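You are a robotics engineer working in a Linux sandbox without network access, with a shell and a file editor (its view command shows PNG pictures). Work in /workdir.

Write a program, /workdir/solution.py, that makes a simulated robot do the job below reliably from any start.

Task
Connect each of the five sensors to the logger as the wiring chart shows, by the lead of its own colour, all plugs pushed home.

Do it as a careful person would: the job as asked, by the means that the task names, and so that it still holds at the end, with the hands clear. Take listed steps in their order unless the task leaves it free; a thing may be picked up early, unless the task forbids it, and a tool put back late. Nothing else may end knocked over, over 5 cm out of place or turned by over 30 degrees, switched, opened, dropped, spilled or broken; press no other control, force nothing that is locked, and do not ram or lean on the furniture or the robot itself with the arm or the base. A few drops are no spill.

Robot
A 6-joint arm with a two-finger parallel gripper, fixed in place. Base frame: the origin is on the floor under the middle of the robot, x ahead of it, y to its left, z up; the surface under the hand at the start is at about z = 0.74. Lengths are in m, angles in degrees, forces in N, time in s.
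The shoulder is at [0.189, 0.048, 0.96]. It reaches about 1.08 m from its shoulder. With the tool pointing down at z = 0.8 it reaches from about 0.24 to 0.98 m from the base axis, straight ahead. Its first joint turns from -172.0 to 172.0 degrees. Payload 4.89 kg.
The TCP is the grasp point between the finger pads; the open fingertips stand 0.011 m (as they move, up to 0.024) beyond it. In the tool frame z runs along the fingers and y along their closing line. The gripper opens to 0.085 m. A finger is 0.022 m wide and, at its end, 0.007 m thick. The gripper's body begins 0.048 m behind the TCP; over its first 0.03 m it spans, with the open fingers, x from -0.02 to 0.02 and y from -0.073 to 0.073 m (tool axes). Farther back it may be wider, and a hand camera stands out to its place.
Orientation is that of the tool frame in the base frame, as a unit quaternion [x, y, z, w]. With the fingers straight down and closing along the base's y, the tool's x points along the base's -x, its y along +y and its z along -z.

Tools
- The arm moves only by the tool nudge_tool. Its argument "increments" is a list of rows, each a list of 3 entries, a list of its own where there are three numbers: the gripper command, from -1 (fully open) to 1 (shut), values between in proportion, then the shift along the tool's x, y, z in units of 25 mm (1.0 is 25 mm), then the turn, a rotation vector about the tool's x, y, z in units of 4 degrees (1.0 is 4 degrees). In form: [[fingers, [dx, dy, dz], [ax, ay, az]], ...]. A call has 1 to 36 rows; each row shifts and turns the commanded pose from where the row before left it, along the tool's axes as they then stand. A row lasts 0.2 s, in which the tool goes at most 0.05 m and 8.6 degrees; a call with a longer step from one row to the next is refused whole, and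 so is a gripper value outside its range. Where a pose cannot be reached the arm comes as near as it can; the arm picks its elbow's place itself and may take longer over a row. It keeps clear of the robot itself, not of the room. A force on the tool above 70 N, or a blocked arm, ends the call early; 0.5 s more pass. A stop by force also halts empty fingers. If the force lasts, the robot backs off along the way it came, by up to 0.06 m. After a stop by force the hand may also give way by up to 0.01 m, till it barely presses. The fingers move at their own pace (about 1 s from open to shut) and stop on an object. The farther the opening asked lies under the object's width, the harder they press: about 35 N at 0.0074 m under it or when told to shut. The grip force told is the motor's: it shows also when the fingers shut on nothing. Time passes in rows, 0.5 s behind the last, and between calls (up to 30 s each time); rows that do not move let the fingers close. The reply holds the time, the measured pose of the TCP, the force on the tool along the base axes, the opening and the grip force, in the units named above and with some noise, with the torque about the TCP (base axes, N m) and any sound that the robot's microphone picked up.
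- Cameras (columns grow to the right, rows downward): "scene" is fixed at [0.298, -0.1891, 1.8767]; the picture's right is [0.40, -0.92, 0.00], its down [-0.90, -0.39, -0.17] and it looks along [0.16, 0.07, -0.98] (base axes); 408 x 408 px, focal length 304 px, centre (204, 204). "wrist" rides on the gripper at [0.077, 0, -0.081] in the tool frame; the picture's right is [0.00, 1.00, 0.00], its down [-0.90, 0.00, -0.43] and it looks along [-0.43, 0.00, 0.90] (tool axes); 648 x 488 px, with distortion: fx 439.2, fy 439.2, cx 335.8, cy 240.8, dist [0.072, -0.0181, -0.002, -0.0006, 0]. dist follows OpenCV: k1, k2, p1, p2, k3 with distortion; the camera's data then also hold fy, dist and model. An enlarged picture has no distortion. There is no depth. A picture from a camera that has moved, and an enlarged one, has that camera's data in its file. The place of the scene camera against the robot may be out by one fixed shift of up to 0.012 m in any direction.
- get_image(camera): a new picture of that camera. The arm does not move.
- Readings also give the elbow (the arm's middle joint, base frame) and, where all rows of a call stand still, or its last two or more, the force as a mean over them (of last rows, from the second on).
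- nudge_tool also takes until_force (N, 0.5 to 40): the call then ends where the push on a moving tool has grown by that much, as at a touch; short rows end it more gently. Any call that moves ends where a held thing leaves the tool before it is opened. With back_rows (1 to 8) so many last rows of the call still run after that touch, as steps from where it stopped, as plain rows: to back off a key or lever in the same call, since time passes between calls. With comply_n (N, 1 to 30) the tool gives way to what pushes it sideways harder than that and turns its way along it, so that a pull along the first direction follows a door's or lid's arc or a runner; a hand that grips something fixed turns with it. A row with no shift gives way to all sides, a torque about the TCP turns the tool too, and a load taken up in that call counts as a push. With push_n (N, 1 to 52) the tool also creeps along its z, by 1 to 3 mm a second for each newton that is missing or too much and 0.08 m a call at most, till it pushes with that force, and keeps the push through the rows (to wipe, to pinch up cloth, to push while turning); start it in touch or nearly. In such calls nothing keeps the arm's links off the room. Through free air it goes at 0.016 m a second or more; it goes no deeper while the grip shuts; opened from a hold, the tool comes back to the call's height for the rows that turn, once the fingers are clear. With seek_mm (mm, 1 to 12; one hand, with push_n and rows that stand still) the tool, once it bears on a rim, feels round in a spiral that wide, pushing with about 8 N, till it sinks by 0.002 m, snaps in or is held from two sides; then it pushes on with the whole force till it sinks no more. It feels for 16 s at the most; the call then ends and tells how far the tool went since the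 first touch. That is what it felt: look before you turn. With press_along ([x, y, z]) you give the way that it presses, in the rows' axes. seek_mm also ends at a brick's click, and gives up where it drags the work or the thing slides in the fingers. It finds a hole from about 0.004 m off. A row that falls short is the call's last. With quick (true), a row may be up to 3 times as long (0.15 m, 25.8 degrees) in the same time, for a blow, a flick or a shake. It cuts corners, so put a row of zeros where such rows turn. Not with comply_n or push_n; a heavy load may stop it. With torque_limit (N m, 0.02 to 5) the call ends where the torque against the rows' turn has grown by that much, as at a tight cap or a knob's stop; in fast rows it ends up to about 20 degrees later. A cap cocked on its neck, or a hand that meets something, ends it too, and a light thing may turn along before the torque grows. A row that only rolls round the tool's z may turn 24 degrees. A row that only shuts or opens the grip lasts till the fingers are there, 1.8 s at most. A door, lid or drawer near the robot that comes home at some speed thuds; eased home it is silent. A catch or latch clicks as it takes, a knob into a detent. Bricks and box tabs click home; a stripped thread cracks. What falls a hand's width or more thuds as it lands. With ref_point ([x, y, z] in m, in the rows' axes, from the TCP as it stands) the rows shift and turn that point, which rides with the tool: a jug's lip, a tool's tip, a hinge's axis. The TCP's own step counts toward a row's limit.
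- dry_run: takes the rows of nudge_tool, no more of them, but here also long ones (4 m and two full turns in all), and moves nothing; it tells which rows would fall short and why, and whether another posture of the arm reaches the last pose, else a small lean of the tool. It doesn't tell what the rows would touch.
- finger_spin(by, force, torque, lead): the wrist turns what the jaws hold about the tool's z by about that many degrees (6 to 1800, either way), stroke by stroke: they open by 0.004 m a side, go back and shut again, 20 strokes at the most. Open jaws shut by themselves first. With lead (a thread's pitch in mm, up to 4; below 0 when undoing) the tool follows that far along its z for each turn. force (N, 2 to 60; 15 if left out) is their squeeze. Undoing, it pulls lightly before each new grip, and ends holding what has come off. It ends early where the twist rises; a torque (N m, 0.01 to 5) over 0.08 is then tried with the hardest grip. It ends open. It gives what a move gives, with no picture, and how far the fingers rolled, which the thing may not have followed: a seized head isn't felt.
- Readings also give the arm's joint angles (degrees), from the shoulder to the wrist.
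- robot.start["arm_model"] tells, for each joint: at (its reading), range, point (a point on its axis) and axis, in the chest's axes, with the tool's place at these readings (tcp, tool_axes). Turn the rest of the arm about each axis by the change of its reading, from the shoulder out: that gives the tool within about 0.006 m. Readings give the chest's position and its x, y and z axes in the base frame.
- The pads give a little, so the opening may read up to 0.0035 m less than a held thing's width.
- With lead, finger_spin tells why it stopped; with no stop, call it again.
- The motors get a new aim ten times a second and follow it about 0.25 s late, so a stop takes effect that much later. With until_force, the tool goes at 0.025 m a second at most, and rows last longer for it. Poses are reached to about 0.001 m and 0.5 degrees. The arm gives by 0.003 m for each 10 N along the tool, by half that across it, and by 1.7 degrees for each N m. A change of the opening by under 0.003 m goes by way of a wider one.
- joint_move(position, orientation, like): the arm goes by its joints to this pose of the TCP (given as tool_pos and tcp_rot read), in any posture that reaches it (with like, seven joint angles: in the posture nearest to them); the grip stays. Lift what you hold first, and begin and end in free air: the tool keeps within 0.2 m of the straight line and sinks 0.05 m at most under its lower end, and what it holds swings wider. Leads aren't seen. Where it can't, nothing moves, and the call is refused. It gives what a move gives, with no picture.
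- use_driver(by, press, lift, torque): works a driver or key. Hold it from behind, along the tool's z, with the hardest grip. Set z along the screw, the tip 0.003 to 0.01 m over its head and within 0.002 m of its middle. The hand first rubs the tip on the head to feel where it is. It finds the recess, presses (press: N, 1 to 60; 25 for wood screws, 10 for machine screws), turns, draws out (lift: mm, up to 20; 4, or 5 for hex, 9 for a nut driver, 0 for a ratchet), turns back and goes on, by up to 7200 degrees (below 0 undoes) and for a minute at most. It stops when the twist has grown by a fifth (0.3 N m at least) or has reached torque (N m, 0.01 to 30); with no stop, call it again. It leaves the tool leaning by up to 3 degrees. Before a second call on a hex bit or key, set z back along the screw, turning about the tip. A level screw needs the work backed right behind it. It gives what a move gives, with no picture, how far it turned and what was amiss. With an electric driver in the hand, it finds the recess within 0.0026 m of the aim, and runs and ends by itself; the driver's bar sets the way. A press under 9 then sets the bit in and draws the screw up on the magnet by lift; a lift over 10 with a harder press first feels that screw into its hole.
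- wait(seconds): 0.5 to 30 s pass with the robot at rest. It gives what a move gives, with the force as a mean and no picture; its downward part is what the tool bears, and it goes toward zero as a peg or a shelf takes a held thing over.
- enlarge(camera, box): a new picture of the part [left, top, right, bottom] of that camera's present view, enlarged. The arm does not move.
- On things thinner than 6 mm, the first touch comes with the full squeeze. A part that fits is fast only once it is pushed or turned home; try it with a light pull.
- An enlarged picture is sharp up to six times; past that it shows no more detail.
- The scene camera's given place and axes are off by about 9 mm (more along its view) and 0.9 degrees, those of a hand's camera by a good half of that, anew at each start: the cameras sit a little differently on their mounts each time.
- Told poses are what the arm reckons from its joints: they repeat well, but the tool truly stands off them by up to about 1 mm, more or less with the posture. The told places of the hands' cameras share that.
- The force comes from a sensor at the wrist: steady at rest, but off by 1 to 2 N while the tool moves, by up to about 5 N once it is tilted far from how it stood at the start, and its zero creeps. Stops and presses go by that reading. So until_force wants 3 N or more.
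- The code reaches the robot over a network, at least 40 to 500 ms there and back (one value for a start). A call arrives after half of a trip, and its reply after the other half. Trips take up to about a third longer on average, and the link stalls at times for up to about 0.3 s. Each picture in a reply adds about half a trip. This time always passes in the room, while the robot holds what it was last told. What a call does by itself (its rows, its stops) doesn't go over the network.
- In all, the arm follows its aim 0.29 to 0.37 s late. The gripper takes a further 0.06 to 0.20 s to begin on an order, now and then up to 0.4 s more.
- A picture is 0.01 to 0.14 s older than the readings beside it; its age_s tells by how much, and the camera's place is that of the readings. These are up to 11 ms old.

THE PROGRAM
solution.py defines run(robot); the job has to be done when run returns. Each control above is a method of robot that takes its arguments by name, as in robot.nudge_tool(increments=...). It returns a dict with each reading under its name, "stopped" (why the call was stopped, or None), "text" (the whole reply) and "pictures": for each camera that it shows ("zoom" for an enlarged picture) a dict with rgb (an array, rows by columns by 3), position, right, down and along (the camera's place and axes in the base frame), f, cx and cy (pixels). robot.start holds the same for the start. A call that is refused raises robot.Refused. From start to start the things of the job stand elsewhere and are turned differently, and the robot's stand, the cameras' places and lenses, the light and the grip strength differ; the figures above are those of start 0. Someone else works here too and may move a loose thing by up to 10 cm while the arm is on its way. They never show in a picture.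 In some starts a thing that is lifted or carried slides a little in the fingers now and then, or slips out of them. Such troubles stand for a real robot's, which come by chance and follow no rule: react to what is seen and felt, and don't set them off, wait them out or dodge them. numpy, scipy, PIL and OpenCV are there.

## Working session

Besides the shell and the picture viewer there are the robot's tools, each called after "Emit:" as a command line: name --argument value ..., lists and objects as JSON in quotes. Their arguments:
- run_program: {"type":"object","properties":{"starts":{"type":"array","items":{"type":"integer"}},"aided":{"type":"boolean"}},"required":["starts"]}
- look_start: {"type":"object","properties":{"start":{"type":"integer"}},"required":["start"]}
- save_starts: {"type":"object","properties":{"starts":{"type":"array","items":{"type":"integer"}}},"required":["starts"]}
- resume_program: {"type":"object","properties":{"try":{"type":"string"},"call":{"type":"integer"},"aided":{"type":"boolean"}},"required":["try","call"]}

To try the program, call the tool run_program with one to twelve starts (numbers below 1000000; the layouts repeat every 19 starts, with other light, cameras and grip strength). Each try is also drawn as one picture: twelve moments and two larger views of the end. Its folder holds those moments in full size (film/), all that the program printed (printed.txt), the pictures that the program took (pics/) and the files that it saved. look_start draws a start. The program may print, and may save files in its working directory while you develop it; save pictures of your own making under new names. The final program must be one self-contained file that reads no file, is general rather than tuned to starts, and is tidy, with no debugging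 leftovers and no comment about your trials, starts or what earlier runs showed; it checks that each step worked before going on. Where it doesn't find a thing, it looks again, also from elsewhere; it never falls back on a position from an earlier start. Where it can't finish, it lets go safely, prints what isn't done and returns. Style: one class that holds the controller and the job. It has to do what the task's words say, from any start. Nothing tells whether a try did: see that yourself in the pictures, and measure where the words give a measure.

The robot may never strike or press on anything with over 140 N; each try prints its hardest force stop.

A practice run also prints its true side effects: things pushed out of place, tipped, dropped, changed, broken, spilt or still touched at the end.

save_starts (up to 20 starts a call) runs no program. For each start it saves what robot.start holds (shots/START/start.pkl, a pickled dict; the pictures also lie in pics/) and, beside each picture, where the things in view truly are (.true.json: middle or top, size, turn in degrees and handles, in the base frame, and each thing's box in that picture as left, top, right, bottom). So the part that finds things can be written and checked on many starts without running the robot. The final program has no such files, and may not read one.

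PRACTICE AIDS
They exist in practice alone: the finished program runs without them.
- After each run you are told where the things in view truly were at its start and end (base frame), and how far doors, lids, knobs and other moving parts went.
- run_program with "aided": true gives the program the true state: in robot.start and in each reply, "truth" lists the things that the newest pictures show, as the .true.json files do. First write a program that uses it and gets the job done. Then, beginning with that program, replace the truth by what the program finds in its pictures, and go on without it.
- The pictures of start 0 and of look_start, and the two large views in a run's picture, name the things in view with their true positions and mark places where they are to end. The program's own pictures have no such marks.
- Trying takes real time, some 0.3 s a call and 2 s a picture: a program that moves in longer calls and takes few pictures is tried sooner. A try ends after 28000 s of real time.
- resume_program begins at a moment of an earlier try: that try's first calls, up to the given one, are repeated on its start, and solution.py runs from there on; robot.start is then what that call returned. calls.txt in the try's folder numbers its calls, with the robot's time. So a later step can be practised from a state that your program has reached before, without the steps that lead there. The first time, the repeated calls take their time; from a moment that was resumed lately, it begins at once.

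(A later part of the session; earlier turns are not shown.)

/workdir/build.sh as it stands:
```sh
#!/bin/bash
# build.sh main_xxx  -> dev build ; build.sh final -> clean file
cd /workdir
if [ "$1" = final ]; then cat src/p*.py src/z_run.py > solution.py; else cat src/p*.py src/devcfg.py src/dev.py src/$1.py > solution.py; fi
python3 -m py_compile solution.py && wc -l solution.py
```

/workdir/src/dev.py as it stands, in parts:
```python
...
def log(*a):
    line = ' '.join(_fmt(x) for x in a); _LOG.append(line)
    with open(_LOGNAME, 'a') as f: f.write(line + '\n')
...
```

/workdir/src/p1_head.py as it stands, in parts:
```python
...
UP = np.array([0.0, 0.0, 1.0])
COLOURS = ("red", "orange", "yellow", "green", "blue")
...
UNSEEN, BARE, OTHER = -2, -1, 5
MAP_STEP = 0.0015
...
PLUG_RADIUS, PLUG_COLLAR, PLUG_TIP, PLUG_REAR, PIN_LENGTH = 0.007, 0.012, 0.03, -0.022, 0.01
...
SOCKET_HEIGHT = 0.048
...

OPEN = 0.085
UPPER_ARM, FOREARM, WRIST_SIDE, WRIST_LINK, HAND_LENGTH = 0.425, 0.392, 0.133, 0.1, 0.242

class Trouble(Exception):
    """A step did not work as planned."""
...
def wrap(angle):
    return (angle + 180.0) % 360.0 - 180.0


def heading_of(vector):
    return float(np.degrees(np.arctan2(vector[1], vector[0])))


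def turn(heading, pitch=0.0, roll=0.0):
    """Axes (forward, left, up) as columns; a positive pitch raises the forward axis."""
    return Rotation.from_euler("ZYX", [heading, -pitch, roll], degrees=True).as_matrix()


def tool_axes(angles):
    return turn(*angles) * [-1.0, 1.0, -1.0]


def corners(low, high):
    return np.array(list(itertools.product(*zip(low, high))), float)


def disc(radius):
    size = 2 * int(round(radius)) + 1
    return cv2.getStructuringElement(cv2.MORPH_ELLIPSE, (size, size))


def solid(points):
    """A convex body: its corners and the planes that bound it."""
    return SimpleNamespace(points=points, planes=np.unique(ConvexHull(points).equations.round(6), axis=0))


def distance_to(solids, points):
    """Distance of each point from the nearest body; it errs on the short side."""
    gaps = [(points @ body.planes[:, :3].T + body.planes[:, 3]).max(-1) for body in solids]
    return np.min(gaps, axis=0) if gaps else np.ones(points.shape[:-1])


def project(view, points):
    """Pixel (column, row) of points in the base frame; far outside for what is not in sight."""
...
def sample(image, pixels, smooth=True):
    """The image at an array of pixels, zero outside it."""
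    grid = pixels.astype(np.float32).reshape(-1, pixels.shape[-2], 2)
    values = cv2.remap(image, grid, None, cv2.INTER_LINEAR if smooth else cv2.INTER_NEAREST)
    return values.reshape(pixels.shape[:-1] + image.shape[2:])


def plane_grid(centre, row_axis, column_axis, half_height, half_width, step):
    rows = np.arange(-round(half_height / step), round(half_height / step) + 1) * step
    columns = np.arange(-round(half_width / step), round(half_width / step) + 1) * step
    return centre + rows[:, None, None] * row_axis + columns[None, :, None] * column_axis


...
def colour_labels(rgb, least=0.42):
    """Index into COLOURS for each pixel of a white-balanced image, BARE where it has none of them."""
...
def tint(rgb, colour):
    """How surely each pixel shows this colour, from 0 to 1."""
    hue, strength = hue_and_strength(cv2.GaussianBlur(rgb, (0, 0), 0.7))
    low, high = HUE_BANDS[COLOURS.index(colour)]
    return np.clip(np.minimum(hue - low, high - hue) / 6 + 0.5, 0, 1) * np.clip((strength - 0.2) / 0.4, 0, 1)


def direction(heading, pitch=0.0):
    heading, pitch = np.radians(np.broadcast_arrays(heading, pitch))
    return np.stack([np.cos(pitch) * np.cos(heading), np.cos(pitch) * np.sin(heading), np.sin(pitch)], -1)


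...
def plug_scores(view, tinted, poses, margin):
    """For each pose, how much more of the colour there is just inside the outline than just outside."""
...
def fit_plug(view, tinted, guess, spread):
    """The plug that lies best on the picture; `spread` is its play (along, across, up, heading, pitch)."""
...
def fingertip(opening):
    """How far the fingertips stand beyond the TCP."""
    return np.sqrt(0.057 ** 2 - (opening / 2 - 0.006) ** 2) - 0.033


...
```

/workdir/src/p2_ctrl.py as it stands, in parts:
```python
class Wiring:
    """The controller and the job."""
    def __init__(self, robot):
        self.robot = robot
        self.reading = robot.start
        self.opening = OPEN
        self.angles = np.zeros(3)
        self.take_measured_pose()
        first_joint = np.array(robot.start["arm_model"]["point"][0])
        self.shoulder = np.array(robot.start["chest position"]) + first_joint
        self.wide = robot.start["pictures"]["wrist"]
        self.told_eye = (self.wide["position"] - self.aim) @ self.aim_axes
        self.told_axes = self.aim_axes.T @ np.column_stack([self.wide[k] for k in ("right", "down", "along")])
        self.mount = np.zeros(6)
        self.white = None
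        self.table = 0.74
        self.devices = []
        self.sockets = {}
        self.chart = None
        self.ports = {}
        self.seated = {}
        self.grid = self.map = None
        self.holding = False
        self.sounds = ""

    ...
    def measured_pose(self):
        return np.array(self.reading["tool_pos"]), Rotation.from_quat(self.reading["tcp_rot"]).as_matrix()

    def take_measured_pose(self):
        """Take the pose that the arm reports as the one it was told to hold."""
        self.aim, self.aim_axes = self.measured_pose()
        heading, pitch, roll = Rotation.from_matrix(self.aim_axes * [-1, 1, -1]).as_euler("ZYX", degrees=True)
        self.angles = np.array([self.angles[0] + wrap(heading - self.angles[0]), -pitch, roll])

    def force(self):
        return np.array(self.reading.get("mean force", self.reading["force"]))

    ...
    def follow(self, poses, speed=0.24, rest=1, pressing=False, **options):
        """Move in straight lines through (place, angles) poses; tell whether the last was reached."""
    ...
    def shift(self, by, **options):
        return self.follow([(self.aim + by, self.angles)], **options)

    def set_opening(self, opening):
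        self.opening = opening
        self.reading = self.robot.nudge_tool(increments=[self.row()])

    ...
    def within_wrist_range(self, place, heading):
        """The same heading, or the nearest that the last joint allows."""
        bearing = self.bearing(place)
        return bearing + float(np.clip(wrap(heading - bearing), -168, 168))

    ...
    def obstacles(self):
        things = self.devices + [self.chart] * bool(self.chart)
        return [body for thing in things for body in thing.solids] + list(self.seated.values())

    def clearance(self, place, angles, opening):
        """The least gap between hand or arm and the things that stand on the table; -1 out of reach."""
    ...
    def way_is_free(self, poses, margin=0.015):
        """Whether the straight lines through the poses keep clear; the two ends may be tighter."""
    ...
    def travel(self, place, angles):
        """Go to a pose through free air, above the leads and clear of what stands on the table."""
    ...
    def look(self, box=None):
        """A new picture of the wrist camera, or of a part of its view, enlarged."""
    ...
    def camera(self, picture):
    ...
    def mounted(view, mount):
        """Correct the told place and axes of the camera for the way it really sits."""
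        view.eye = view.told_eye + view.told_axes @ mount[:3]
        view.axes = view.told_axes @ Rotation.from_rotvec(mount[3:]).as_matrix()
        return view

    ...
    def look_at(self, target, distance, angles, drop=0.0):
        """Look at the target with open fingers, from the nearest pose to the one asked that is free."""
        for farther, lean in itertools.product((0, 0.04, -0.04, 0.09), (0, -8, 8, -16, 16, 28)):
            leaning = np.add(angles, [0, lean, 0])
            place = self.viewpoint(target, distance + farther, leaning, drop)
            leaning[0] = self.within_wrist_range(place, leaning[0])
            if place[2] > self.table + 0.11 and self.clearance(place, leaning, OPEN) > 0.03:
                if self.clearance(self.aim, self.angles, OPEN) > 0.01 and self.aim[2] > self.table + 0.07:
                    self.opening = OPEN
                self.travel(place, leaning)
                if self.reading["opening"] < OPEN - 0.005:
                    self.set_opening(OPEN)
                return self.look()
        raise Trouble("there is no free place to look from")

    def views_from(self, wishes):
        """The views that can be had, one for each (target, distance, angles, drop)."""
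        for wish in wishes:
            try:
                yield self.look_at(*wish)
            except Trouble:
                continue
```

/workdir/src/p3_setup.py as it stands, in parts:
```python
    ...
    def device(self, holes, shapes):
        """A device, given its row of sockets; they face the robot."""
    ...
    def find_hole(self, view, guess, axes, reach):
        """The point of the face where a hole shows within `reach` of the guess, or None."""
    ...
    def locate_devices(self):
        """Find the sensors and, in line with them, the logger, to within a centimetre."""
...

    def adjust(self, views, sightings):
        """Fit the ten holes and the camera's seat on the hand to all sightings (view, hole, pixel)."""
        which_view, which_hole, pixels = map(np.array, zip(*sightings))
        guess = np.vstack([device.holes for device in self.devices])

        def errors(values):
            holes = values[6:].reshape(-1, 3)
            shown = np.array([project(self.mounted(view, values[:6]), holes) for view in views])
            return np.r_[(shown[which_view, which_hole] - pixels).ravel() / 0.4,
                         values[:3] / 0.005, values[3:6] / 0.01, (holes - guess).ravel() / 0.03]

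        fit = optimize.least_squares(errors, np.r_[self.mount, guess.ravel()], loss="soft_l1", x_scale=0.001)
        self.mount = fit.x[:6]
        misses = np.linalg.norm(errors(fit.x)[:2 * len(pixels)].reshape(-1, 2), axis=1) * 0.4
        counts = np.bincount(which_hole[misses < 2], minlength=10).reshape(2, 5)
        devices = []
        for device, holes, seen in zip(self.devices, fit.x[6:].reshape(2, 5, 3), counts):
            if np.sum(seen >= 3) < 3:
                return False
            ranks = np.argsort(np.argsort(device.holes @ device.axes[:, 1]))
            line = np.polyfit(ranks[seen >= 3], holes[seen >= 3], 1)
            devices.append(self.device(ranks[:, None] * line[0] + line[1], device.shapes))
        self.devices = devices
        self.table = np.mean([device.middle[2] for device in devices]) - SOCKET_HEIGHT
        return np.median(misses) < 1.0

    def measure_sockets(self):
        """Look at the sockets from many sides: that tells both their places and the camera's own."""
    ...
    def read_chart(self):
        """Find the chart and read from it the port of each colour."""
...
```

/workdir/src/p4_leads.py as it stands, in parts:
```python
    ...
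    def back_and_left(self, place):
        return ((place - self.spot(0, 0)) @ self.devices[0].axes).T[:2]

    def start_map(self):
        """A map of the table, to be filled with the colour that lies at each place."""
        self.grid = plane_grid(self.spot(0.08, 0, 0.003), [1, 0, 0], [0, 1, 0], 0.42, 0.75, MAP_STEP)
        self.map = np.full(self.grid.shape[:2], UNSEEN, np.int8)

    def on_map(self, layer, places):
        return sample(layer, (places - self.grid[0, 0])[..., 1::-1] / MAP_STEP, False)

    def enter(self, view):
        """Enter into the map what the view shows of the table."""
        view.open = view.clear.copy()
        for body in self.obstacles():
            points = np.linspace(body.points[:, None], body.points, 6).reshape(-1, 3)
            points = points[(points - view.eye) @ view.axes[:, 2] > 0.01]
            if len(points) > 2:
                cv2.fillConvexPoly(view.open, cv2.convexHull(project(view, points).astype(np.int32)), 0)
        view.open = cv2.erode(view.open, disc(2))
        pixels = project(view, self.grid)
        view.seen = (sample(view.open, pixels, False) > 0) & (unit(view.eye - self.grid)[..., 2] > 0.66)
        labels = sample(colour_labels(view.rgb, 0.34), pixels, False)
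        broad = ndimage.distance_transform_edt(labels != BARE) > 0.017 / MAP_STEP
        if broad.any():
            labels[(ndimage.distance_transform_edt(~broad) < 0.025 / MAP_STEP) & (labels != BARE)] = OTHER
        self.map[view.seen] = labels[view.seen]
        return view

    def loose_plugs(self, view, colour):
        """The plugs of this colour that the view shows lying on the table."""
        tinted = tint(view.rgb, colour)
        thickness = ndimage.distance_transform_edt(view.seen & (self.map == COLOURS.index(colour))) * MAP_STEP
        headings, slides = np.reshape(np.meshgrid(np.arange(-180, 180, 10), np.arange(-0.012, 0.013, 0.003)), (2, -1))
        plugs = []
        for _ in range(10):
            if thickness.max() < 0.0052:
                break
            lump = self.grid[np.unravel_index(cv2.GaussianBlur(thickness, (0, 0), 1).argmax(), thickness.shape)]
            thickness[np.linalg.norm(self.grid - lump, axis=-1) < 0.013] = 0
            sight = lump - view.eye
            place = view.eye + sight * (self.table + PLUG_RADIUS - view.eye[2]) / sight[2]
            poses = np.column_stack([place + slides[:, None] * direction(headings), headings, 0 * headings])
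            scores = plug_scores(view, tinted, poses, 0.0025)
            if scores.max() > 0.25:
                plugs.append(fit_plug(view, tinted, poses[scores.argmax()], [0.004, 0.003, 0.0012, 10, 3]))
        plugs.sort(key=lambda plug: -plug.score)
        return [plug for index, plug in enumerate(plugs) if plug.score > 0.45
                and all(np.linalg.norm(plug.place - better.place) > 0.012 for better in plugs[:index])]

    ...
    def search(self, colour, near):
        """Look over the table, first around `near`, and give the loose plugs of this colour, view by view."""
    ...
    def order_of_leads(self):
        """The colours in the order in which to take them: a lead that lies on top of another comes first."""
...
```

View /workdir/tmp/m.jpg

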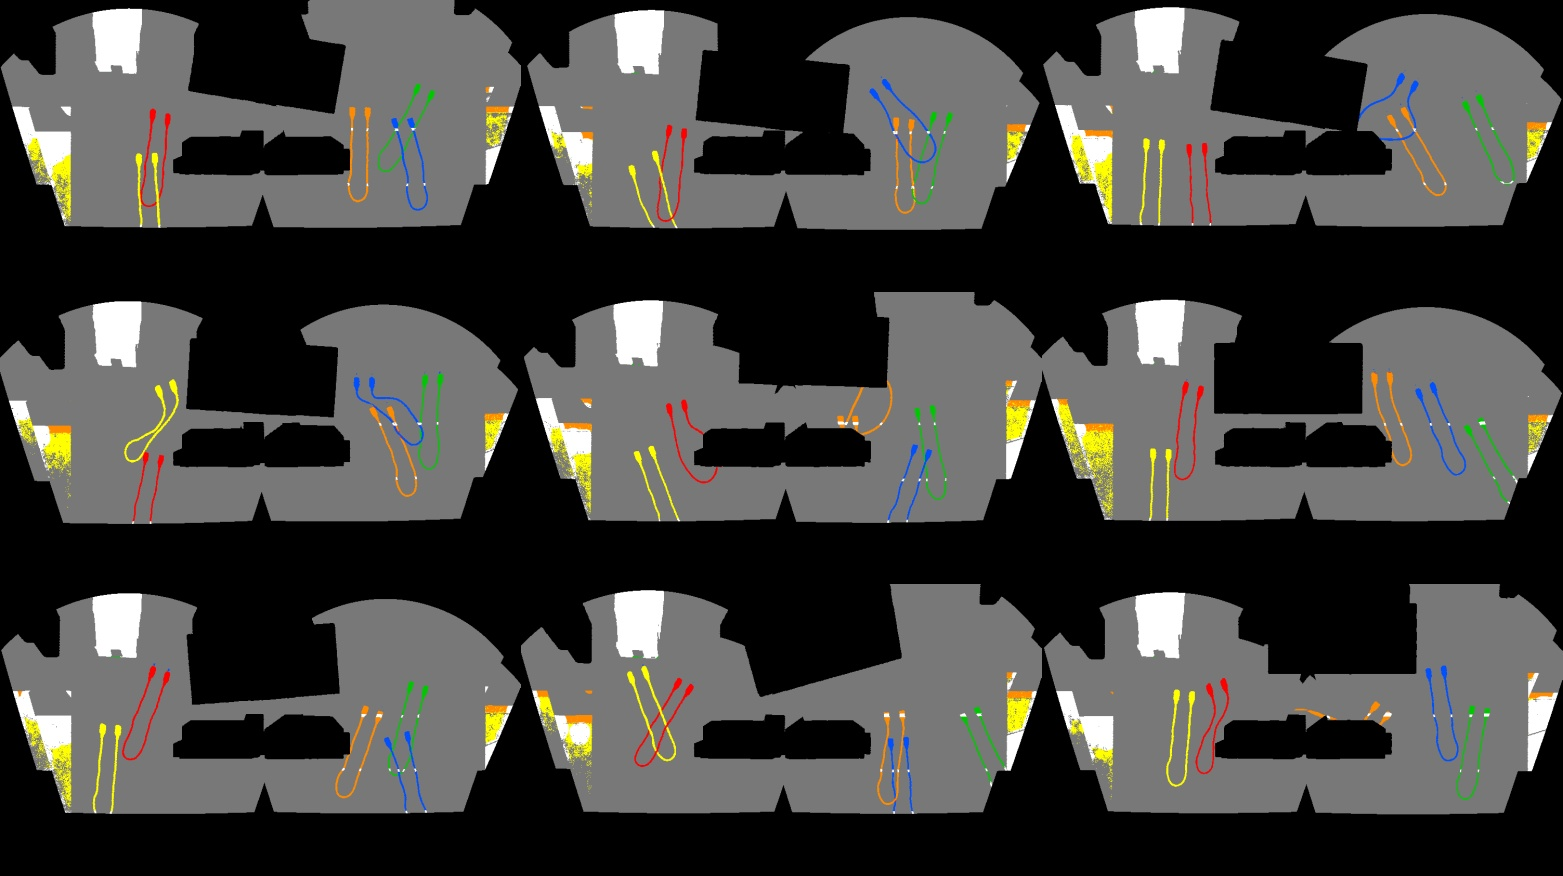

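```bash
cd /workdir && python3 - <<'E'
p='src/p4_leads.py'; s=open(p).read()
a=s.index("        labels = sample(colour_labels(view.rgb, 0.34), pixels, False)"); b=s.index("        self.map[view.seen] = labels[view.seen]")
s=s[:a]+'''        labels, faint = (sample(colour_labels(view.rgb, least) + 1, pixels, False) - 1 for least in (0.34, 0.2))
        size = round(0.036 / MAP_STEP)
        for hues in ([0], [1, 2], [3], [4]):
            alike = np.isin(faint, hues)
            broad = cv2.blur(alike.astype(np.float32), (size, size)) > 0.8
            labels[alike & (cv2.dilate(broad.astype(np.uint8), np.ones((2 * size, 2 * size))) > 0)] = OTHER
'''+s[b:]
s=s.replace("if plug.score > 0.45","if plug.score > 0.58")
open(p,'w').write(s)
p='src/p3_setup.py'; s=open(p).read()
s=s.replace('''values[:3] / 0.005, values[3:6] / 0.01, (holes - guess).ravel() / 0.03]''','''values[:3] / 0.005, values[3:6] / 0.01, (holes - guess).ravel() / 0.03,
                         (holes[:, 2].mean() - self.table - SOCKET_HEIGHT) / 0.0004]''')
s=s.replace('''        self.table = np.mean([device.middle[2] for device in devices]) - SOCKET_HEIGHT
''','')
s=s.replace('''    def adjust(self, views, sightings):''','''    def feel_table(self):
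        """Touch a bare place in front of the devices, to learn the height of the table."""
        spots = self.spot(-0.1, np.array([0.0, 0.06, -0.06, 0.12, -0.12]))
        for view in self.views_from([(spots[0], 0.3, (self.devices[0].heading, 0, 0))]):
            patches = [plane_grid(spot, [1, 0, 0], [0, 1, 0], 0.03, 0.04, 0.002) for spot in spots]
            taken = [np.sum(colour_labels(sample(view.rgb, project(view, patch))) != BARE) for patch in patches]
            self.opening = GRIP_OPENING
            self.travel(spots[np.argmin(taken)] + 0.07 * UP, self.angles)
            touched = not self.shift(-0.035 * UP, speed=0.025, until_force=4) \\
                or not self.shift(-0.03 * UP, speed=0.008, until_force=4)
            height = self.aim[2] - fingertip(GRIP_OPENING)
            self.shift(0.08 * UP)
            if touched:
                rise = (height - self.table) * UP
                self.devices = [self.device(device.holes + rise, device.shapes) for device in self.devices]
                self.table = height
                return
        raise Trouble("the table was not felt")

    def adjust(self, views, sightings):''')
open(p,'w').write(s)
p='src/p1_head.py'; s=open(p).read()
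s=s.replace("OPEN = 0.085\n","OPEN, GRIP_OPENING, CABLE_OPENING, RELEASE_OPENING = 0.085, 0.03, 0.02, 0.024\n")
open(p,'w').write(s)
E
cat > src/p5_hands.py <<'E'

    # ---------------------------------------------------------------- taking hold

    def look_over(self, place, heading):
        """A close view of something on the table, along its own direction if that can be had."""
        ends = place + np.array([[-0.028], [0.02]]) * direction(heading)
        for swing, (ahead, height, pitch) in itertools.product((0, 30, -30, 70, -70, 180), (
                (0.01, 0.12, 0), (0.055, 0.13, 0), (-0.04, 0.12, 0), (0.09, 0.15, -8), (-0.05, 0.13, 14),
                (0.01, 0.2, 0), (-0.09, 0.14, 22))):
            hover = np.r_[place[:2], self.table + height] + ahead * direction(heading + swing)
            angles = np.array([self.within_wrist_range(hover, heading + swing), pitch, 0])
            sight = np.linspace(hover + tool_axes(angles) @ self.told_eye, ends, 30)
            if self.clearance(hover, angles, GRIP_OPENING) > 0.015 and distance_to(self.obstacles(), sight).min() > 0.003:
                self.opening = GRIP_OPENING
                self.travel(hover, angles)
                return self.enter(self.look())
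        raise Trouble("there is no free place to look from")

    def crowding(self, place, heading, inner, outer, half_length=0.0125):
        """How much cable lies beside a thing where the fingers go, and whether another plug does."""
        along, across = np.meshgrid(np.arange(-half_length, half_length, 0.001),
                                    np.outer([-1, 1], np.arange(inner, outer, 0.001)))
        places = place + np.stack([along, across, 0 * along], -1) @ turn(heading).T
        taken = (self.map > BARE).astype(np.uint8)
        thick = cv2.morphologyEx(taken, cv2.MORPH_OPEN, disc(0.0052 / MAP_STEP))
        return self.on_map(taken, places).sum(), self.on_map(thick, places).sum() > 6

    def way_down_is_free(self, place, angles, opening):
        return all(self.clearance(place + rise * UP, angles, opening) > 0.005 for rise in (0, 0.03, 0.06))

    def plan_grip(self, plug):
        """The best way to take a plug from above, or None."""
        options = []
        for opening, slide in itertools.product((GRIP_OPENING, 0.025, 0.021), (0, -0.003, 0.003)):
            place = np.r_[plug.place[:2], self.table + fingertip(opening)] + slide * direction(plug.heading)
            angles = np.array([self.within_wrist_range(place, plug.heading), 0, 0])
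            cable, blocked = self.crowding(place, plug.heading, 0.0105, opening / 2 + 0.009)
            across = self.on_map(self.map, (place + np.arange(-0.009, 0.01, 0.001)[:, None] * direction(plug.heading))[None])
            covered = np.sum((across > BARE) & (across != np.median(across))) > 2
            if not blocked and not covered and self.way_down_is_free(place, angles, opening):
                options.append(SimpleNamespace(
                    place=place, angles=angles, opening=opening, rise=0.0045 if cable > 6 else 0.001,
                    cost=2 * (cable > 6) + 60 * (GRIP_OPENING - opening) + 100 * abs(slide) + 5 * (1 - plug.score)))
        return min(options, key=lambda option: option.cost, default=None)

    def take_hold(self, grip):
        """Feel the way down to the table, shut the fingers just above it and give their opening."""
        self.opening = grip.opening
        above, lowest = grip.place + 0.06 * UP, grip.place - 0.004 * UP
        if self.way_is_free([(above, grip.angles)], 0.01):
            self.follow([(above, grip.angles)], speed=0.15, rest=2)
        else:
            self.travel(above, grip.angles)
        if self.follow([(grip.place + 0.006 * UP, grip.angles)], speed=0.025, until_force=4):
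            self.follow([(lowest, grip.angles)], speed=0.008, rest=0, until_force=4)
        height = self.aim[2] - grip.place[2]
        if height > 0.0065:
            raise Trouble("the fingers met something on their way down")
        self.shift(max(0.0008, grip.rise - max(height, 0) * (height > 0.002)) * UP, speed=0.02)
        self.set_opening(0.0)
        self.holding = True
        return self.reading["opening"]

    def let_go(self):
        """Open the fingers a little and lift them clear."""
        self.set_opening(max(RELEASE_OPENING, self.reading["opening"]))
        self.holding = False
        self.shift(max(0.12 + self.table - self.aim[2], 0.01) * UP, speed=0.15)

    def put_down(self):
        """Lay what the fingers hold on the table, away from the devices."""
        if self.aim[2] > self.table + 0.035 and self.reading["opening"] > 0.0005:
            spot = self.parking_spot(self.aim, None)
            if spot is not None:
                self.travel(spot + 0.06 * UP, self.angles * [1, 0, 0])
            self.shift((self.table + fingertip(0.014) + 0.003 - self.aim[2]) * UP, speed=0.025, until_force=4)
        self.let_go()

    def held_plug(self, colour):
        """Where the plug sits in the fingers, seen in an enlarged picture; and that picture."""
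        tool, axes = self.measured_pose()
        hand = axes * [-1, 1, -1]
        nominal = tool + hand @ [0, 0, -0.018]
        middle = project(self.camera(self.wide, tool, axes), nominal + 0.008 * hand[:, 0])
        view = self.look(np.r_[middle - [165, 124], middle + [165, 124]])
        tinted = tint(view.rgb, colour)
        guesses = [np.r_[nominal + along * hand[:, 0], self.angles[0], self.angles[1] + pitch]
                   for along in np.arange(-0.012, 0.013, 0.002) for pitch in (-12, 0, 12)]
        guess = guesses[plug_scores(view, tinted, np.array(guesses), 0.0015).argmax()]
        plug = fit_plug(view, tinted, np.r_[guess[:4], self.angles[1]], [0.005, 0.001, 0.002, 2, 8])
        if plug.score < 0.35:
            raise Trouble("no plug is seen in the fingers")
        plug.offset = (plug.place - tool) @ hand
        plug.tilt = np.array([wrap(plug.heading - self.angles[0]), plug.pitch - self.angles[1], 0])
        return plug, view

    def pick(self, colour, plug):
        """Look again from close by, then take the plug and lift it a little. False if it cannot be got at."""
        for _ in range(3):
            view = self.look_over(plug.place, plug.heading)
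            seen = self.loose_plugs(view, colour)
            if not seen:
                raise Trouble("the plug is not where it was seen")
            before, plug = plug, min(seen, key=lambda other: np.linalg.norm(other.place - plug.place))
            if np.linalg.norm(plug.place - before.place) < 0.015 and abs(wrap(plug.heading - before.heading)) < 20:
                break
        grip = self.plan_grip(plug)
        if grip is None:
            return False
        if not 0.0115 < self.take_hold(grip) < 0.016:
            raise Trouble("the fingers did not shut on the plug alone")
        self.move_held([(self.aim + 0.04 * UP, self.angles)], speed=0.08)
        self.held_plug(colour)
        return True

    def move_held(self, poses, speed=0.12):
        """Carry in short stretches, and stop if the load is lost or the cable catches."""
        width, calm = self.reading["opening"], self.force()
        for place, angles in poses:
            count = int(np.linalg.norm(place - self.aim) / 0.12) + 1
            for stop in np.linspace(np.r_[self.aim, self.angles], np.r_[place, angles], count + 1)[1:]:
                arrived = self.follow([(stop[:3], stop[3:])], speed=speed, rest=0)
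                if self.reading["opening"] < 0.6 * width:
                    raise Trouble("the lead slipped out of the fingers")
                if not arrived or np.linalg.norm(self.force() - calm) > 7:
                    raise Trouble("the lead caught on something")

    # ---------------------------------------------------------------- drawing a lead into the open

    def parking_spot(self, start, colour, least=0.0):
        """A free place well within reach to which a plug can slide from `start`, or None."""
        back, left = np.reshape(np.meshgrid(np.arange(-0.12, 0.13, 0.02), np.arange(-0.46, 0.47, 0.02)), (2, -1))
        spots, bodies = self.spot(back, left), self.obstacles()
        others = (self.map > BARE) & (self.map != (COLOURS.index(colour) if colour else UNSEEN))
        room = self.on_map(ndimage.distance_transform_edt(~others).astype(np.float32), spots[None])[0] * MAP_STEP
        way = np.linalg.norm((spots - start)[:, :2], axis=1)
        slide = np.linspace(np.r_[start[:2], self.table + 0.01], spots + 0.01 * UP, 24)
        scrape = distance_to(bodies, slide)
        fit = (distance_to(bodies, spots + 0.04 * UP) > 0.075) & (way >= least)
        fit &= np.linalg.norm((spots - self.shoulder)[:, :2], axis=1) < 0.87
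        for name, socket in self.sockets.items():
            if name in self.seated and name in (colour, self.ports.get(colour)):
                fit &= np.linalg.norm(spots - socket.place, axis=1) < 0.4
        cost = way - 3 * np.minimum(room, 0.04) + (scrape.min(0) < np.minimum(0.012, scrape[0] - 0.002))
        return spots[fit][cost[fit].argmin()] if fit.any() else None

    def cable_points(self, colour):
        """Places where the lead's cable lies by itself, with its heading there."""
        cells = self.cells(colour)
        rows, columns = np.nonzero(cells)
        places = self.grid[rows, columns]
        taken = self.map > BARE
        found = []
        for row, column in zip(rows, columns):
            centre = self.grid[row, column]
            if any(np.linalg.norm(centre - place) < 0.008 for place, _ in found[-60:]):
                continue
            near = places[np.linalg.norm(places - centre, axis=1) < 0.013]
            _, sizes, ways = np.linalg.svd(near - near.mean(0), full_matrices=False)
            if len(near) < 20 or sizes[0] / np.sqrt(len(near)) < 0.006 or sizes[1] / np.sqrt(len(near)) > 0.0021:
                continue
            window = np.s_[max(row - 14, 0):row + 15, max(column - 14, 0):column + 15]
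            offsets = (self.grid[window][taken[window]] - near.mean(0)) @ ways.T
            if np.sum((np.abs(offsets[:, 0]) < 0.014) & (np.abs(offsets[:, 1]) > 0.006)) < 3:
                found.append((near.mean(0), heading_of(ways[0])))
        return found

    def plan_pinch(self, place, heading):
        """A way to pinch a cable; the hand leans where it could not reach otherwise. None if there is none."""
        outward = heading_of(place - self.shoulder)
        along = outward + (heading - outward + 90) % 180 - 90
        leaning = along + np.clip(outward - along, -35, 35)
        for cost, (yaw, pitch) in enumerate(((along, 0), (along + 180, 0), (leaning, 14), (leaning, 28))):
            angles = np.array([self.within_wrist_range(place, yaw), pitch, 0])
            pad = turn(*angles) @ [-0.008 * (pitch > 0), 0, -fingertip(CABLE_OPENING)]
            tcp = np.r_[place[:2], self.table + 0.003 * np.sin(np.radians(pitch))] - pad
            if self.way_down_is_free(tcp, angles, CABLE_OPENING):
                return SimpleNamespace(place=tcp, angles=angles, opening=CABLE_OPENING, rise=0.0008, cost=0.02 * cost)
        return None

    def best_pinch(self, colour, near):
        anchors = [self.sockets[name].place for name in (colour, self.ports[colour]) if name in self.seated]
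        options = []
        for place, heading in sorted(self.cable_points(colour), key=lambda point: np.linalg.norm(point[0] - near)):
            grip = self.plan_pinch(place, heading)
            if grip and all(np.linalg.norm(place - anchor) > 0.14 for anchor in anchors):
                options.append((grip.cost + np.linalg.norm(place - near), place, heading, grip))
            if len(options) > 12:
                break
        if not options:
            raise Trouble("the cable cannot be got at")
        return min(options, key=lambda option: option[0])[1:]

    def tug(self, colour, end):
        """Pinch the cable near an end that cannot be taken where it is, and draw that end into the open."""
        place, heading, grip = self.best_pinch(colour, end)
        self.look_over(place, grip.angles[0])
        place, heading, grip = self.best_pinch(colour, place)
        spot = self.parking_spot(end, colour, 0.06)
        if spot is None:
            raise Trouble("there is no free place for the lead")
        if not 0.0005 < self.take_hold(grip) < 0.008:
            raise Trouble("the fingers missed the cable")
        for share, rise in itertools.product((1, 0.7, 0.4), (0.025, 0.06, 0.11)):
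            goal = self.aim + share * (spot - end) * [1, 1, 0]
            goal -= min(0, self.back_and_left(goal)[0] + 0.17) * self.devices[0].axes[:, 0]
            way = [(self.aim + rise * UP, self.angles), (goal + rise * UP, self.angles), (goal + 0.004 * UP, self.angles)]
            if self.clearance(goal, self.angles, RELEASE_OPENING) > 0.01 and self.way_is_free(way, 0.01):
                self.move_held(way, speed=0.1)
                self.let_go()
                return spot
        raise Trouble("there is no free way for the lead")

    # ---------------------------------------------------------------- plugging in

    def carry(self, socket):
        """Bring the held plug round the end of the devices to the front of a socket."""
        (back, left), (_, lane) = self.back_and_left(self.aim), self.back_and_left(socket.place)
        facing = np.array([self.within_wrist_range(socket.place, socket.heading), 0, 0])
        spots = [(back, left), (-0.11, lane), (-0.055, lane)]
        if back > -0.05:
            outside = np.sign(left) * max(abs(left), 0.31)
            spots[1:1] = [(min(back, 0.11), outside), (-0.1, np.sign(left) * 0.31)]
        way_so_far = np.cumsum(np.linalg.norm(np.diff(spots, axis=0, prepend=[spots[0]]), axis=1))
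        shares = np.minimum(way_so_far / max(way_so_far[-2], 0.01), 1)
        for height, early in itertools.product((0.1, 0.14, 0.2), (0, 1)):
            way = [(self.spot(*spot, height), self.angles + max(share, early * (share > 0)) * (facing - self.angles))
                   for spot, share in zip(spots, shares)]
            way[-1] = (self.spot(*spots[-1], 0.1), facing)
            if self.way_is_free(way, 0.022):
                self.move_held(way + [(socket.place + socket.axes @ [-0.046, 0, 0.018], facing)])
                return
        raise Trouble("there is no free way for the plug")

    def line_up(self, colour, socket):
        """Set the plug's tip, as the camera sees it, straight before the hole; give the TCP's place at its mouth."""
        self.follow([(self.aim, self.angles)], rest=1)
        plug, view = self.held_plug(colour)
        if abs(plug.tilt[1]) > 28 or plug.offset[0] < -0.0065:
            raise Trouble("the plug sits badly in the fingers")
        hole = self.find_hole(view, socket.place, socket.axes, 0.004)
        tilt = plug.tilt * (np.abs(plug.tilt) > [2, 4, 0])
        angles = np.array([self.within_wrist_range(socket.place, socket.heading), 0, 0]) - tilt
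        tip = plug.offset + PLUG_TIP * direction(*plug.tilt[:2])
        mouth = (socket.place if hole is None else hole) - turn(*angles) @ tip
        self.follow([(mouth - 0.008 * socket.axes[:, 0], angles)], speed=0.04, rest=2)
        return mouth

    def insert(self, colour, socket):
        """Push the held plug home and try it with a light pull."""
        inward = socket.axes[:, 0]
        mouth = self.line_up(colour, socket)
        calm, self.sounds = self.force(), ""

        def go(depth):
            self.shift((depth - (self.aim - mouth) @ inward) * inward, speed=0.02, rest=2, pressing=True)
            return (self.measured_pose()[0] - mouth) @ inward, (calm - self.force()) @ inward

        depth, push = go(0.005)
        if push > 9 and "snap" not in self.sounds:
            self.seek(inward)
        depth, push = go(PIN_LENGTH + 0.005)
        while push < 24 and not ("snap" in self.sounds and push > 12):
            depth, push = go((self.aim - mouth) @ inward + 0.002)
            if depth > PIN_LENGTH + 0.008:
                break
        _, push = go(depth - 0.0018)
        if push < -2.5 and "pop" not in self.sounds and ("snap" in self.sounds or depth > PIN_LENGTH - 0.0015):
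            go(depth + 0.001)
            return True
        go(-0.016)
        return False

    def seek(self, inward):
        """Let the arm feel round for the hole that the tip has missed."""
        self.take_measured_pose()
        self.reading = self.robot.nudge_tool(increments=[self.row()] * 2, push_n=16, seek_mm=5,
                                             press_along=[float(value) for value in inward @ self.aim_axes])
        self.sounds += str(self.reading.get("heard") or "")
        self.take_measured_pose()
        self.aim = self.aim + 0.00033 * np.linalg.norm(self.force()) * inward

    def seated_body(self, socket):
        return solid(socket.place + corners((-0.046, -0.008, -0.008), (0, 0.008, 0.008)) @ socket.axes.T)
E
cat > src/p6_job.py <<'E'

    # ---------------------------------------------------------------- the job

    def open_ends(self, colour):
        return [name for name in (colour, self.ports[colour]) if name not in self.seated]

    def connect_one_end(self, colour):
        """Find a loose plug of the lead and put it into the nearer of the lead's open sockets."""
        places = self.grid[self.cells(colour)]
        near = self.expected.get(colour, places.mean(0) if len(places) else self.spot(0, 0))
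        plugs = self.search(colour, near)
        if not plugs:
            raise Trouble("no loose plug was found")
        grips = [(self.plan_grip(plug), plug) for plug in plugs]
        for grip, plug in sorted((pair for pair in grips if pair[0]), key=lambda pair: pair[0].cost):
            self.expected[colour] = plug.place
            if self.pick(colour, plug):
                break
        else:
            plug = min(plugs, key=lambda plug: np.linalg.norm(plug.place - self.shoulder))
            self.expected[colour] = self.tug(colour, plug.place)
            return
        name = min(self.open_ends(colour), key=lambda name: np.linalg.norm(self.sockets[name].place - plug.place))
        socket = self.sockets[name]
        self.expected[colour] = (plug.place + socket.place - 0.1 * socket.axes[:, 0]) / 2
        self.carry(socket)
        if not any(self.insert(colour, socket) for _ in range(3)):
            raise Trouble("the plug would not go in")
        self.let_go()
        self.seated[name] = self.seated_body(socket)

    def recover(self):
        if self.holding:
            self.put_down()
        else:
            self.let_go()

    def work(self):
        self.locate_devices()
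        self.feel_table()
        self.measure_sockets()
        self.ports = self.read_chart()
        self.start_map()
        self.expected = {}
        for colour in self.order_of_leads():
            for _ in range(8):
                if not self.open_ends(colour):
                    break
                try:
                    self.connect_one_end(colour)
                except Trouble:
                    self.recover()
E
python3 - <<'E'
p='/workdir/src/p5_hands.py'; s=open(p).read()
s=s.replace('''        middle = project(self.camera(self.wide, tool, axes), nominal + 0.008 * hand[:, 0])
''','''        middle = project(self.mounted(self.camera(self.wide), self.mount), self.wide_tool + [-0.008, 0, 0.018] @ self.wide_axes.T)
''').replace("self.mounted(self.camera(self.wide), self.mount), self.wide_tool + [-0.008, 0, 0.018] @ self.wide_axes.T","self.camera(self.wide), self.wide_spot")
open(p,'w').write(s)
p='/workdir/src/p2_ctrl.py'; s=open(p).read()
s=s.replace('''        self.mount = np.zeros(6)
''','''        self.wide_spot = self.aim + self.aim_axes @ [-0.008, 0, 0.018]
        self.mount = np.zeros(6)
''')
open(p,'w').write(s)
E
cat > src/devcfg.py <<'E'

_MORE_QUIET = 'spot back_and_left on_map enter cells crowding way_down_is_free plan_pinch cable_points open_ends seated_body stand_chart read_rows find_sensors port_numbers table_views look_over move_held'.split()
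_LOUD = ('locate_devices', 'measure_sockets', 'read_chart', 'connect_one_end', 'pick', 'tug', 'carry', 'insert', 'recover', 'seek', 'inspect')
E
cat > src/main_all.py <<'E'


def dev_main(robot):
    job = Wiring(robot)
    job.work()
    print(sorted(map(str, job.seated)), [l[2:90] for l in _LOG if l.startswith('! connect')])
E
./build.sh main_all; cd tmp; python3 t6.py 7 8 16 18 9 2
```

```text
1243 solution.py
7 ['red', 'orange', 'yellow', 'blue', 'green'] 0.07
8 ['red', 'yellow', 'orange', 'green', 'blue'] 0.08
16 ['orange', 'blue', 'green', 'yellow', 'red'] 0.06
18 11 orange BAD [ 0.6083 -0.2399  0.7465] -118 0.66 [  0.172 -80.461]
18 ['red', 'orange', 'yellow', 'blue', 'green'] 0.06
9 13 blue BAD [ 0.5579 -0.9041  0.7473] -9 0.68 [  0.344 -30.931]
9 ['orange', 'red', 'yellow', 'blue', 'green'] 0.05
2 13 blue BAD [ 0.7057 -0.753   0.7468] -10 0.65 [  0.425 -48.433]
2 ['red', 'orange', 'yellow', 'blue', 'green'] 0.08
143 [0.0013 0.7144 0.9227] [0.0034 5.7339 0.9972] [0.5841 0.6511 0.8456 0.9466]
```

Emit:
run_program --starts '[13,0]' --aided true

```text
start 13: the program ran to its end; ended at 640 s after 371 calls; force stops 0; side effects: none; picture: runs/012_start13/film.png
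truly, at the start (base frame, m): red lead middle [0.467, 0.278, 0.743]; red plug middle [0.615, 0.271, 0.747], turned -101.0 degrees; red plug middle [0.606, 0.228, 0.747], turned -101.0 degrees; blue lead middle [0.548, -0.459, 0.743]; blue plug middle [0.692, -0.423, 0.747], turned -84.0 degrees; blue plug middle [0.696, -0.467, 0.747], turned -84.0 degrees; yellow lead middle [0.454, 0.429, 0.743]; yellow plug middle [0.596, 0.387, 0.747], turned -115.0 degrees; yellow plug middle [0.578, 0.347, 0.747], turned -115.0 degrees; green lead middle [0.588, -0.604, 0.743]; green plug middle [0.718, -0.532, 0.747], turned -70.0 degrees; green plug middle [0.733, -0.573, 0.747], turned -70.0 degrees; orange lead middle [0.474, -0.394, 0.743]; orange plug middle [0.606, -0.326, 0.747], turned -71.0 degrees; orange plug middle [0.62, -0.368, 0.747], turned -71.0 degrees; wiring chart middle [0.823, -0.128, 0.873], turned -82.0 degrees
truly, at the end (base frame, m): red lead middle [0.387, 0.017, 0.763]; red plug middle [0.474, 0.168, 0.788], turned -89.0 degrees; red plug middle [0.474, -0.133, 0.788], turned -90.0 degrees; blue lead middle [0.353, -0.001, 0.764]; blue plug middle [0.474, -0.094, 0.788], turned -90.0 degrees; blue plug middle [0.474, 0.124, 0.788], turned -90.0 degrees; yellow lead middle [0.381, -0.067, 0.773]; yellow plug middle [0.474, 0.08, 0.788], turned -89.0 degrees; yellow plug middle [0.474, -0.213, 0.788], turned -90.0 degrees; green lead middle [0.369, -0.109, 0.769]; green plug middle [0.474, -0.252, 0.788], turned -90.0 degrees; green plug middle [0.474, 0.036, 0.788], turned -90.0 degrees; orange lead middle [0.363, -0.068, 0.764]; orange plug middle [0.469, -0.009, 0.787], turned -90.0 degrees; orange plug middle [0.474, -0.173, 0.788], turned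 -91.0 degrees; wiring chart middle [0.823, -0.128, 0.873], turned -82.0 degrees
['1', '2', '3', '4', '5', 'blue', 'green', 'orange', 'red', 'yellow'] ['connect_one_end Trouble: the plug would not go in']

start 0: the program ran to its end; ended at 822 s after 512 calls; force stops 0; side effects: none; picture: runs/012_start0/film.png
truly, at the start (base frame, m): red lead middle [0.649, 0.148, 0.743]; red plug middle [0.772, 0.134, 0.747], turned -72.0 degrees; red plug middle [0.786, 0.092, 0.747], turned -72.0 degrees; blue lead middle [0.521, -0.459, 0.744]; blue plug middle [0.666, -0.487, 0.748], turned -117.0 degrees; blue plug middle [0.655, -0.522, 0.747], turned -111.0 degrees; yellow lead middle [0.587, 0.328, 0.743]; yellow plug middle [0.735, 0.344, 0.747], turned -93.0 degrees; yellow plug middle [0.733, 0.3, 0.747], turned -93.0 degrees; green lead middle [0.63, -0.486, 0.743]; green plug middle [0.778, -0.482, 0.747], turned -100.0 degrees; green plug middle [0.773, -0.526, 0.747], turned -97.0 degrees; orange lead middle [0.411, -0.36, 0.743]; orange plug middle [0.556, -0.384, 0.747], turned -107.0 degrees; orange plug middle [0.549, -0.404, 0.747], turned -99.0 degrees
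truly, at the end (base frame, m): red lead middle [0.44, -0.029, 0.776]; red plug middle [0.524, 0.118, 0.788], turned -89.0 degrees; red plug middle [0.524, -0.183, 0.788], turned -90.0 degrees; blue lead middle [0.439, -0.331, 0.755]; blue plug middle [0.557, -0.524, 0.747], turned 25.0 degrees; blue plug middle [0.479, -0.119, 0.747], turned -122.0 degrees; yellow lead middle [0.418, -0.113, 0.769]; yellow plug middle [0.524, -0.263, 0.788], turned -90.0 degrees; yellow plug middle [0.524, 0.03, 0.788], turned -90.0 degrees; green lead middle [0.446, -0.39, 0.751]; green plug middle [0.572, -0.512, 0.747], turned -129.0 degrees; green plug middle [0.524, -0.302, 0.788], turned -90.0 degrees; orange lead middle [0.342, -0.285, 0.741]; orange plug middle [0.483, -0.301, 0.747], turned -103.0 degrees; orange plug middle [0.488, -0.319, 0.747], turned -97.0 degrees; wiring chart middle [0.859, -0.225, 0.873], turned -102.0 degrees
['1', '2', '4', '5', 'red', 'yellow'] ['connect_one_end Trouble: the fingers met something on their way down', 'connect_one_end Trouble: the fingers did not shut on the plug alone', 'connect_one_end Trouble: the fingers met something on their way down', 'connect_one_end Trouble: the fingers met something on their way down', 'connect_one_end Trouble: the fingers met something on their way down', 'connect_one_end Trouble: the fingers met something on their way down', 'connect_one_end Trouble: the fingers met something on their way down', 'connect_one_end Trouble: the plug would not go in', 'connect_one_end Trouble: the fingers met something on their way down', 'connect_one_end Trouble: the fingers met something on their way down', 'connect_one_end Trouble: the fingers did not shut on the plug alone', 'connect_one_end Trouble: the fingers met something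 on their way down', 'connect_one_end Trouble: the fingers did not shut on the plug alone', 'connect_one_end Trouble: the fingers met something on their way down', 'connect_one_end Trouble: the fingers did not shut on the plug alone', 'connect_one_end Trouble: the fingers missed the cable', 'connect_one_end Trouble: the lead caught on something']
```

```bash
cd /workdir
cat > tmp/lg.sh <<'E'
#!/bin/bash
# lg.sh run  -> digest of log
grep -v '^    #' /workdir/runs/$1/log.txt | grep -v '^< \(search\|plan_grip\|take_hold\|let_go\|parking\|start_map\|line_up\)' | sed -e 's/<view \([0-9]*\)>/v\1/g' -e 's/place=//g; s/heading=/h/g; s/pitch=/p/g; s/score=/s/g' | cut -c1-${2:-170}
E
chmod +x tmp/lg.sh; grep -n "held_plug\|insert\|seek\|Trouble" runs/012_start13/log.txt | sed -e 's/.*score/score/' | grep -v "^[0-9]*:> insert" | cut -c1-130 | tr '\n' ';' | cut -c1-4000; echo; ls runs/012_start13/film
```

```text
score=0.9639 offset=[ 0.0009  0.0003 -0.018 ] tilt=[-0.3353  2.8815  0.    ]}, <view 18>] (0.1s);score=0.9672 offset=[ 0.0011  0.0006 -0.0188] tilt=[-0.1677  2.603   0.    ]}, <view 19>] (0.1s);86:< insert  = False (0.1s);score=0.9668 offset=[ 0.0013  0.0002 -0.0185] tilt=[0.2797 2.5787 0.    ]}, <view 20>] (0.1s);98:< insert  = True (0.1s);score=0.9795 offset=[ 0.0013  0.0006 -0.0191] tilt=[0.313  3.2887 0.    ]}, <view 23>] (0.1s);score=0.9734 offset=[ 0.0007  0.0005 -0.0185] tilt=[-0.1922  3.1432  0.    ]}, <view 24>] (0.1s);141:< insert  = True (0.1s);score=0.9767 offset=[ 0.0004  0.0006 -0.0179] tilt=[0.0985 2.2001 0.    ]}, <view 27>] (0.1s);score=0.9808 offset=[ 0.0005  0.0005 -0.0177] tilt=[0.1476 2.7604 0.    ]}, <view 28>] (0.1s);186:< insert  = True (0.1s);score=0.9664 offset=[ 0.0012  0.0004 -0.0183] tilt=[0.3665 3.1449 0.    ]}, <view 31>] (0.1s);score=0.968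 offset=[ 0.0009  0.0003 -0.0182] tilt=[0.0758 2.5885 0.    ]}, <view 32>] (0.1s);228:< insert  = False (0.1s);score=0.9667 offset=[ 0.0007  0.0008 -0.018 ] tilt=[0.0244 3.6268 0.    ]}, <view 33>] (0.1s);239:< insert  = False (0.1s);score=0.9793 offset=[ 0.0005  0.0007 -0.0175] tilt=[0.1569 3.5132 0.    ]}, <view 34>] (0.1s);250:< insert  = False (0.1s);251:! connect_one_end Trouble: the plug would not go in;score=0.9278 offset=[ 0.0026  0.0004 -0.0191] tilt=[0.3356 0.0469 0.    ]}, <view 37>] (0.1s);score=0.8948 offset=[ 0.0024  0.0005 -0.0188] tilt=[ 0.8501 -0.3221  0.    ]}, <view 38>] (0.1s);299:< insert  = True (0.1s);score=0.8908 offset=[ 0.0009  0.0004 -0.0179] tilt=[0.104  1.8145 0.    ]}, <view 41>] (0.1s);score=0.9658 offset=[ 0.0008  0.0004 -0.0182] tilt=[-0.2246  2.2226  0.    ]}, <view 42>] (0.1s);345:< insert  = True (0.1s);score=0.9434 offset=[ 0.0013  0.0001 -0.0186] tilt=[0.0208 3.5562 0.    ]}, <view 45>] (0.1s);score=0.9581 offset=[ 0.001   0.0007 -0.0182] tilt=[-0.1516  2.0826  0.    ]}, <view 46>] (0.1s);392:< insert  = True (0.1s);score=0.9508 offset=[ 0.0003  0.0003 -0.018 ] tilt=[0.0876 2.5494 0.    ]}, <view 49>] (0.1s);score=0.9654 offset=[ 0.0002  0.0003 -0.0179] tilt=[-0.2468  2.93    0.    ]}, <view 50>] (0.1s);438:< insert  = True (0.1s);score=0.9717 offset=[ 0.001   0.0006 -0.0182] tilt=[0.0364 3.418  0.    ]}, <view 53>] (0.1s);score=0.9691 offset=[-0.      0.0004 -0.0178] tilt=[-0.088   2.7575  0.    ]}, <view 54>] (0.1s);482:< insert  = True (0.1s);score=0.9655 offset=[ 0.0017  0.0002 -0.0194] tilt=[0.1477 2.8027 0.    ]}, <view 57>] (0.1s);score=0.9374 offset=[ 0.0014  0.0002 -0.0197] tilt=[0.2866 3.0101 0.    ]}, <view 58>] (0.1s);528:< insert  = True (0.1s);score=0.9374 offset=[ 0.0016  0.0004 -0.0199] tilt=[0.1374 3.8313 0.    ]}, <view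 61>] (0.1s);score=0.9189 offset=[ 0.0017  0.0006 -0.02  ] tilt=[-0.1102  3.1287  0.    ]}, <view 62>] (0.1s);575:< insert  = True (0.1s);

00_0s.png
01_25s.png
02_63s.png
03_87s.png
04_111s.png
05_159s.png
06_201s.png
07_278s.png
08_345s.png
09_428s.png
10_593s.png
11_640s.png
```

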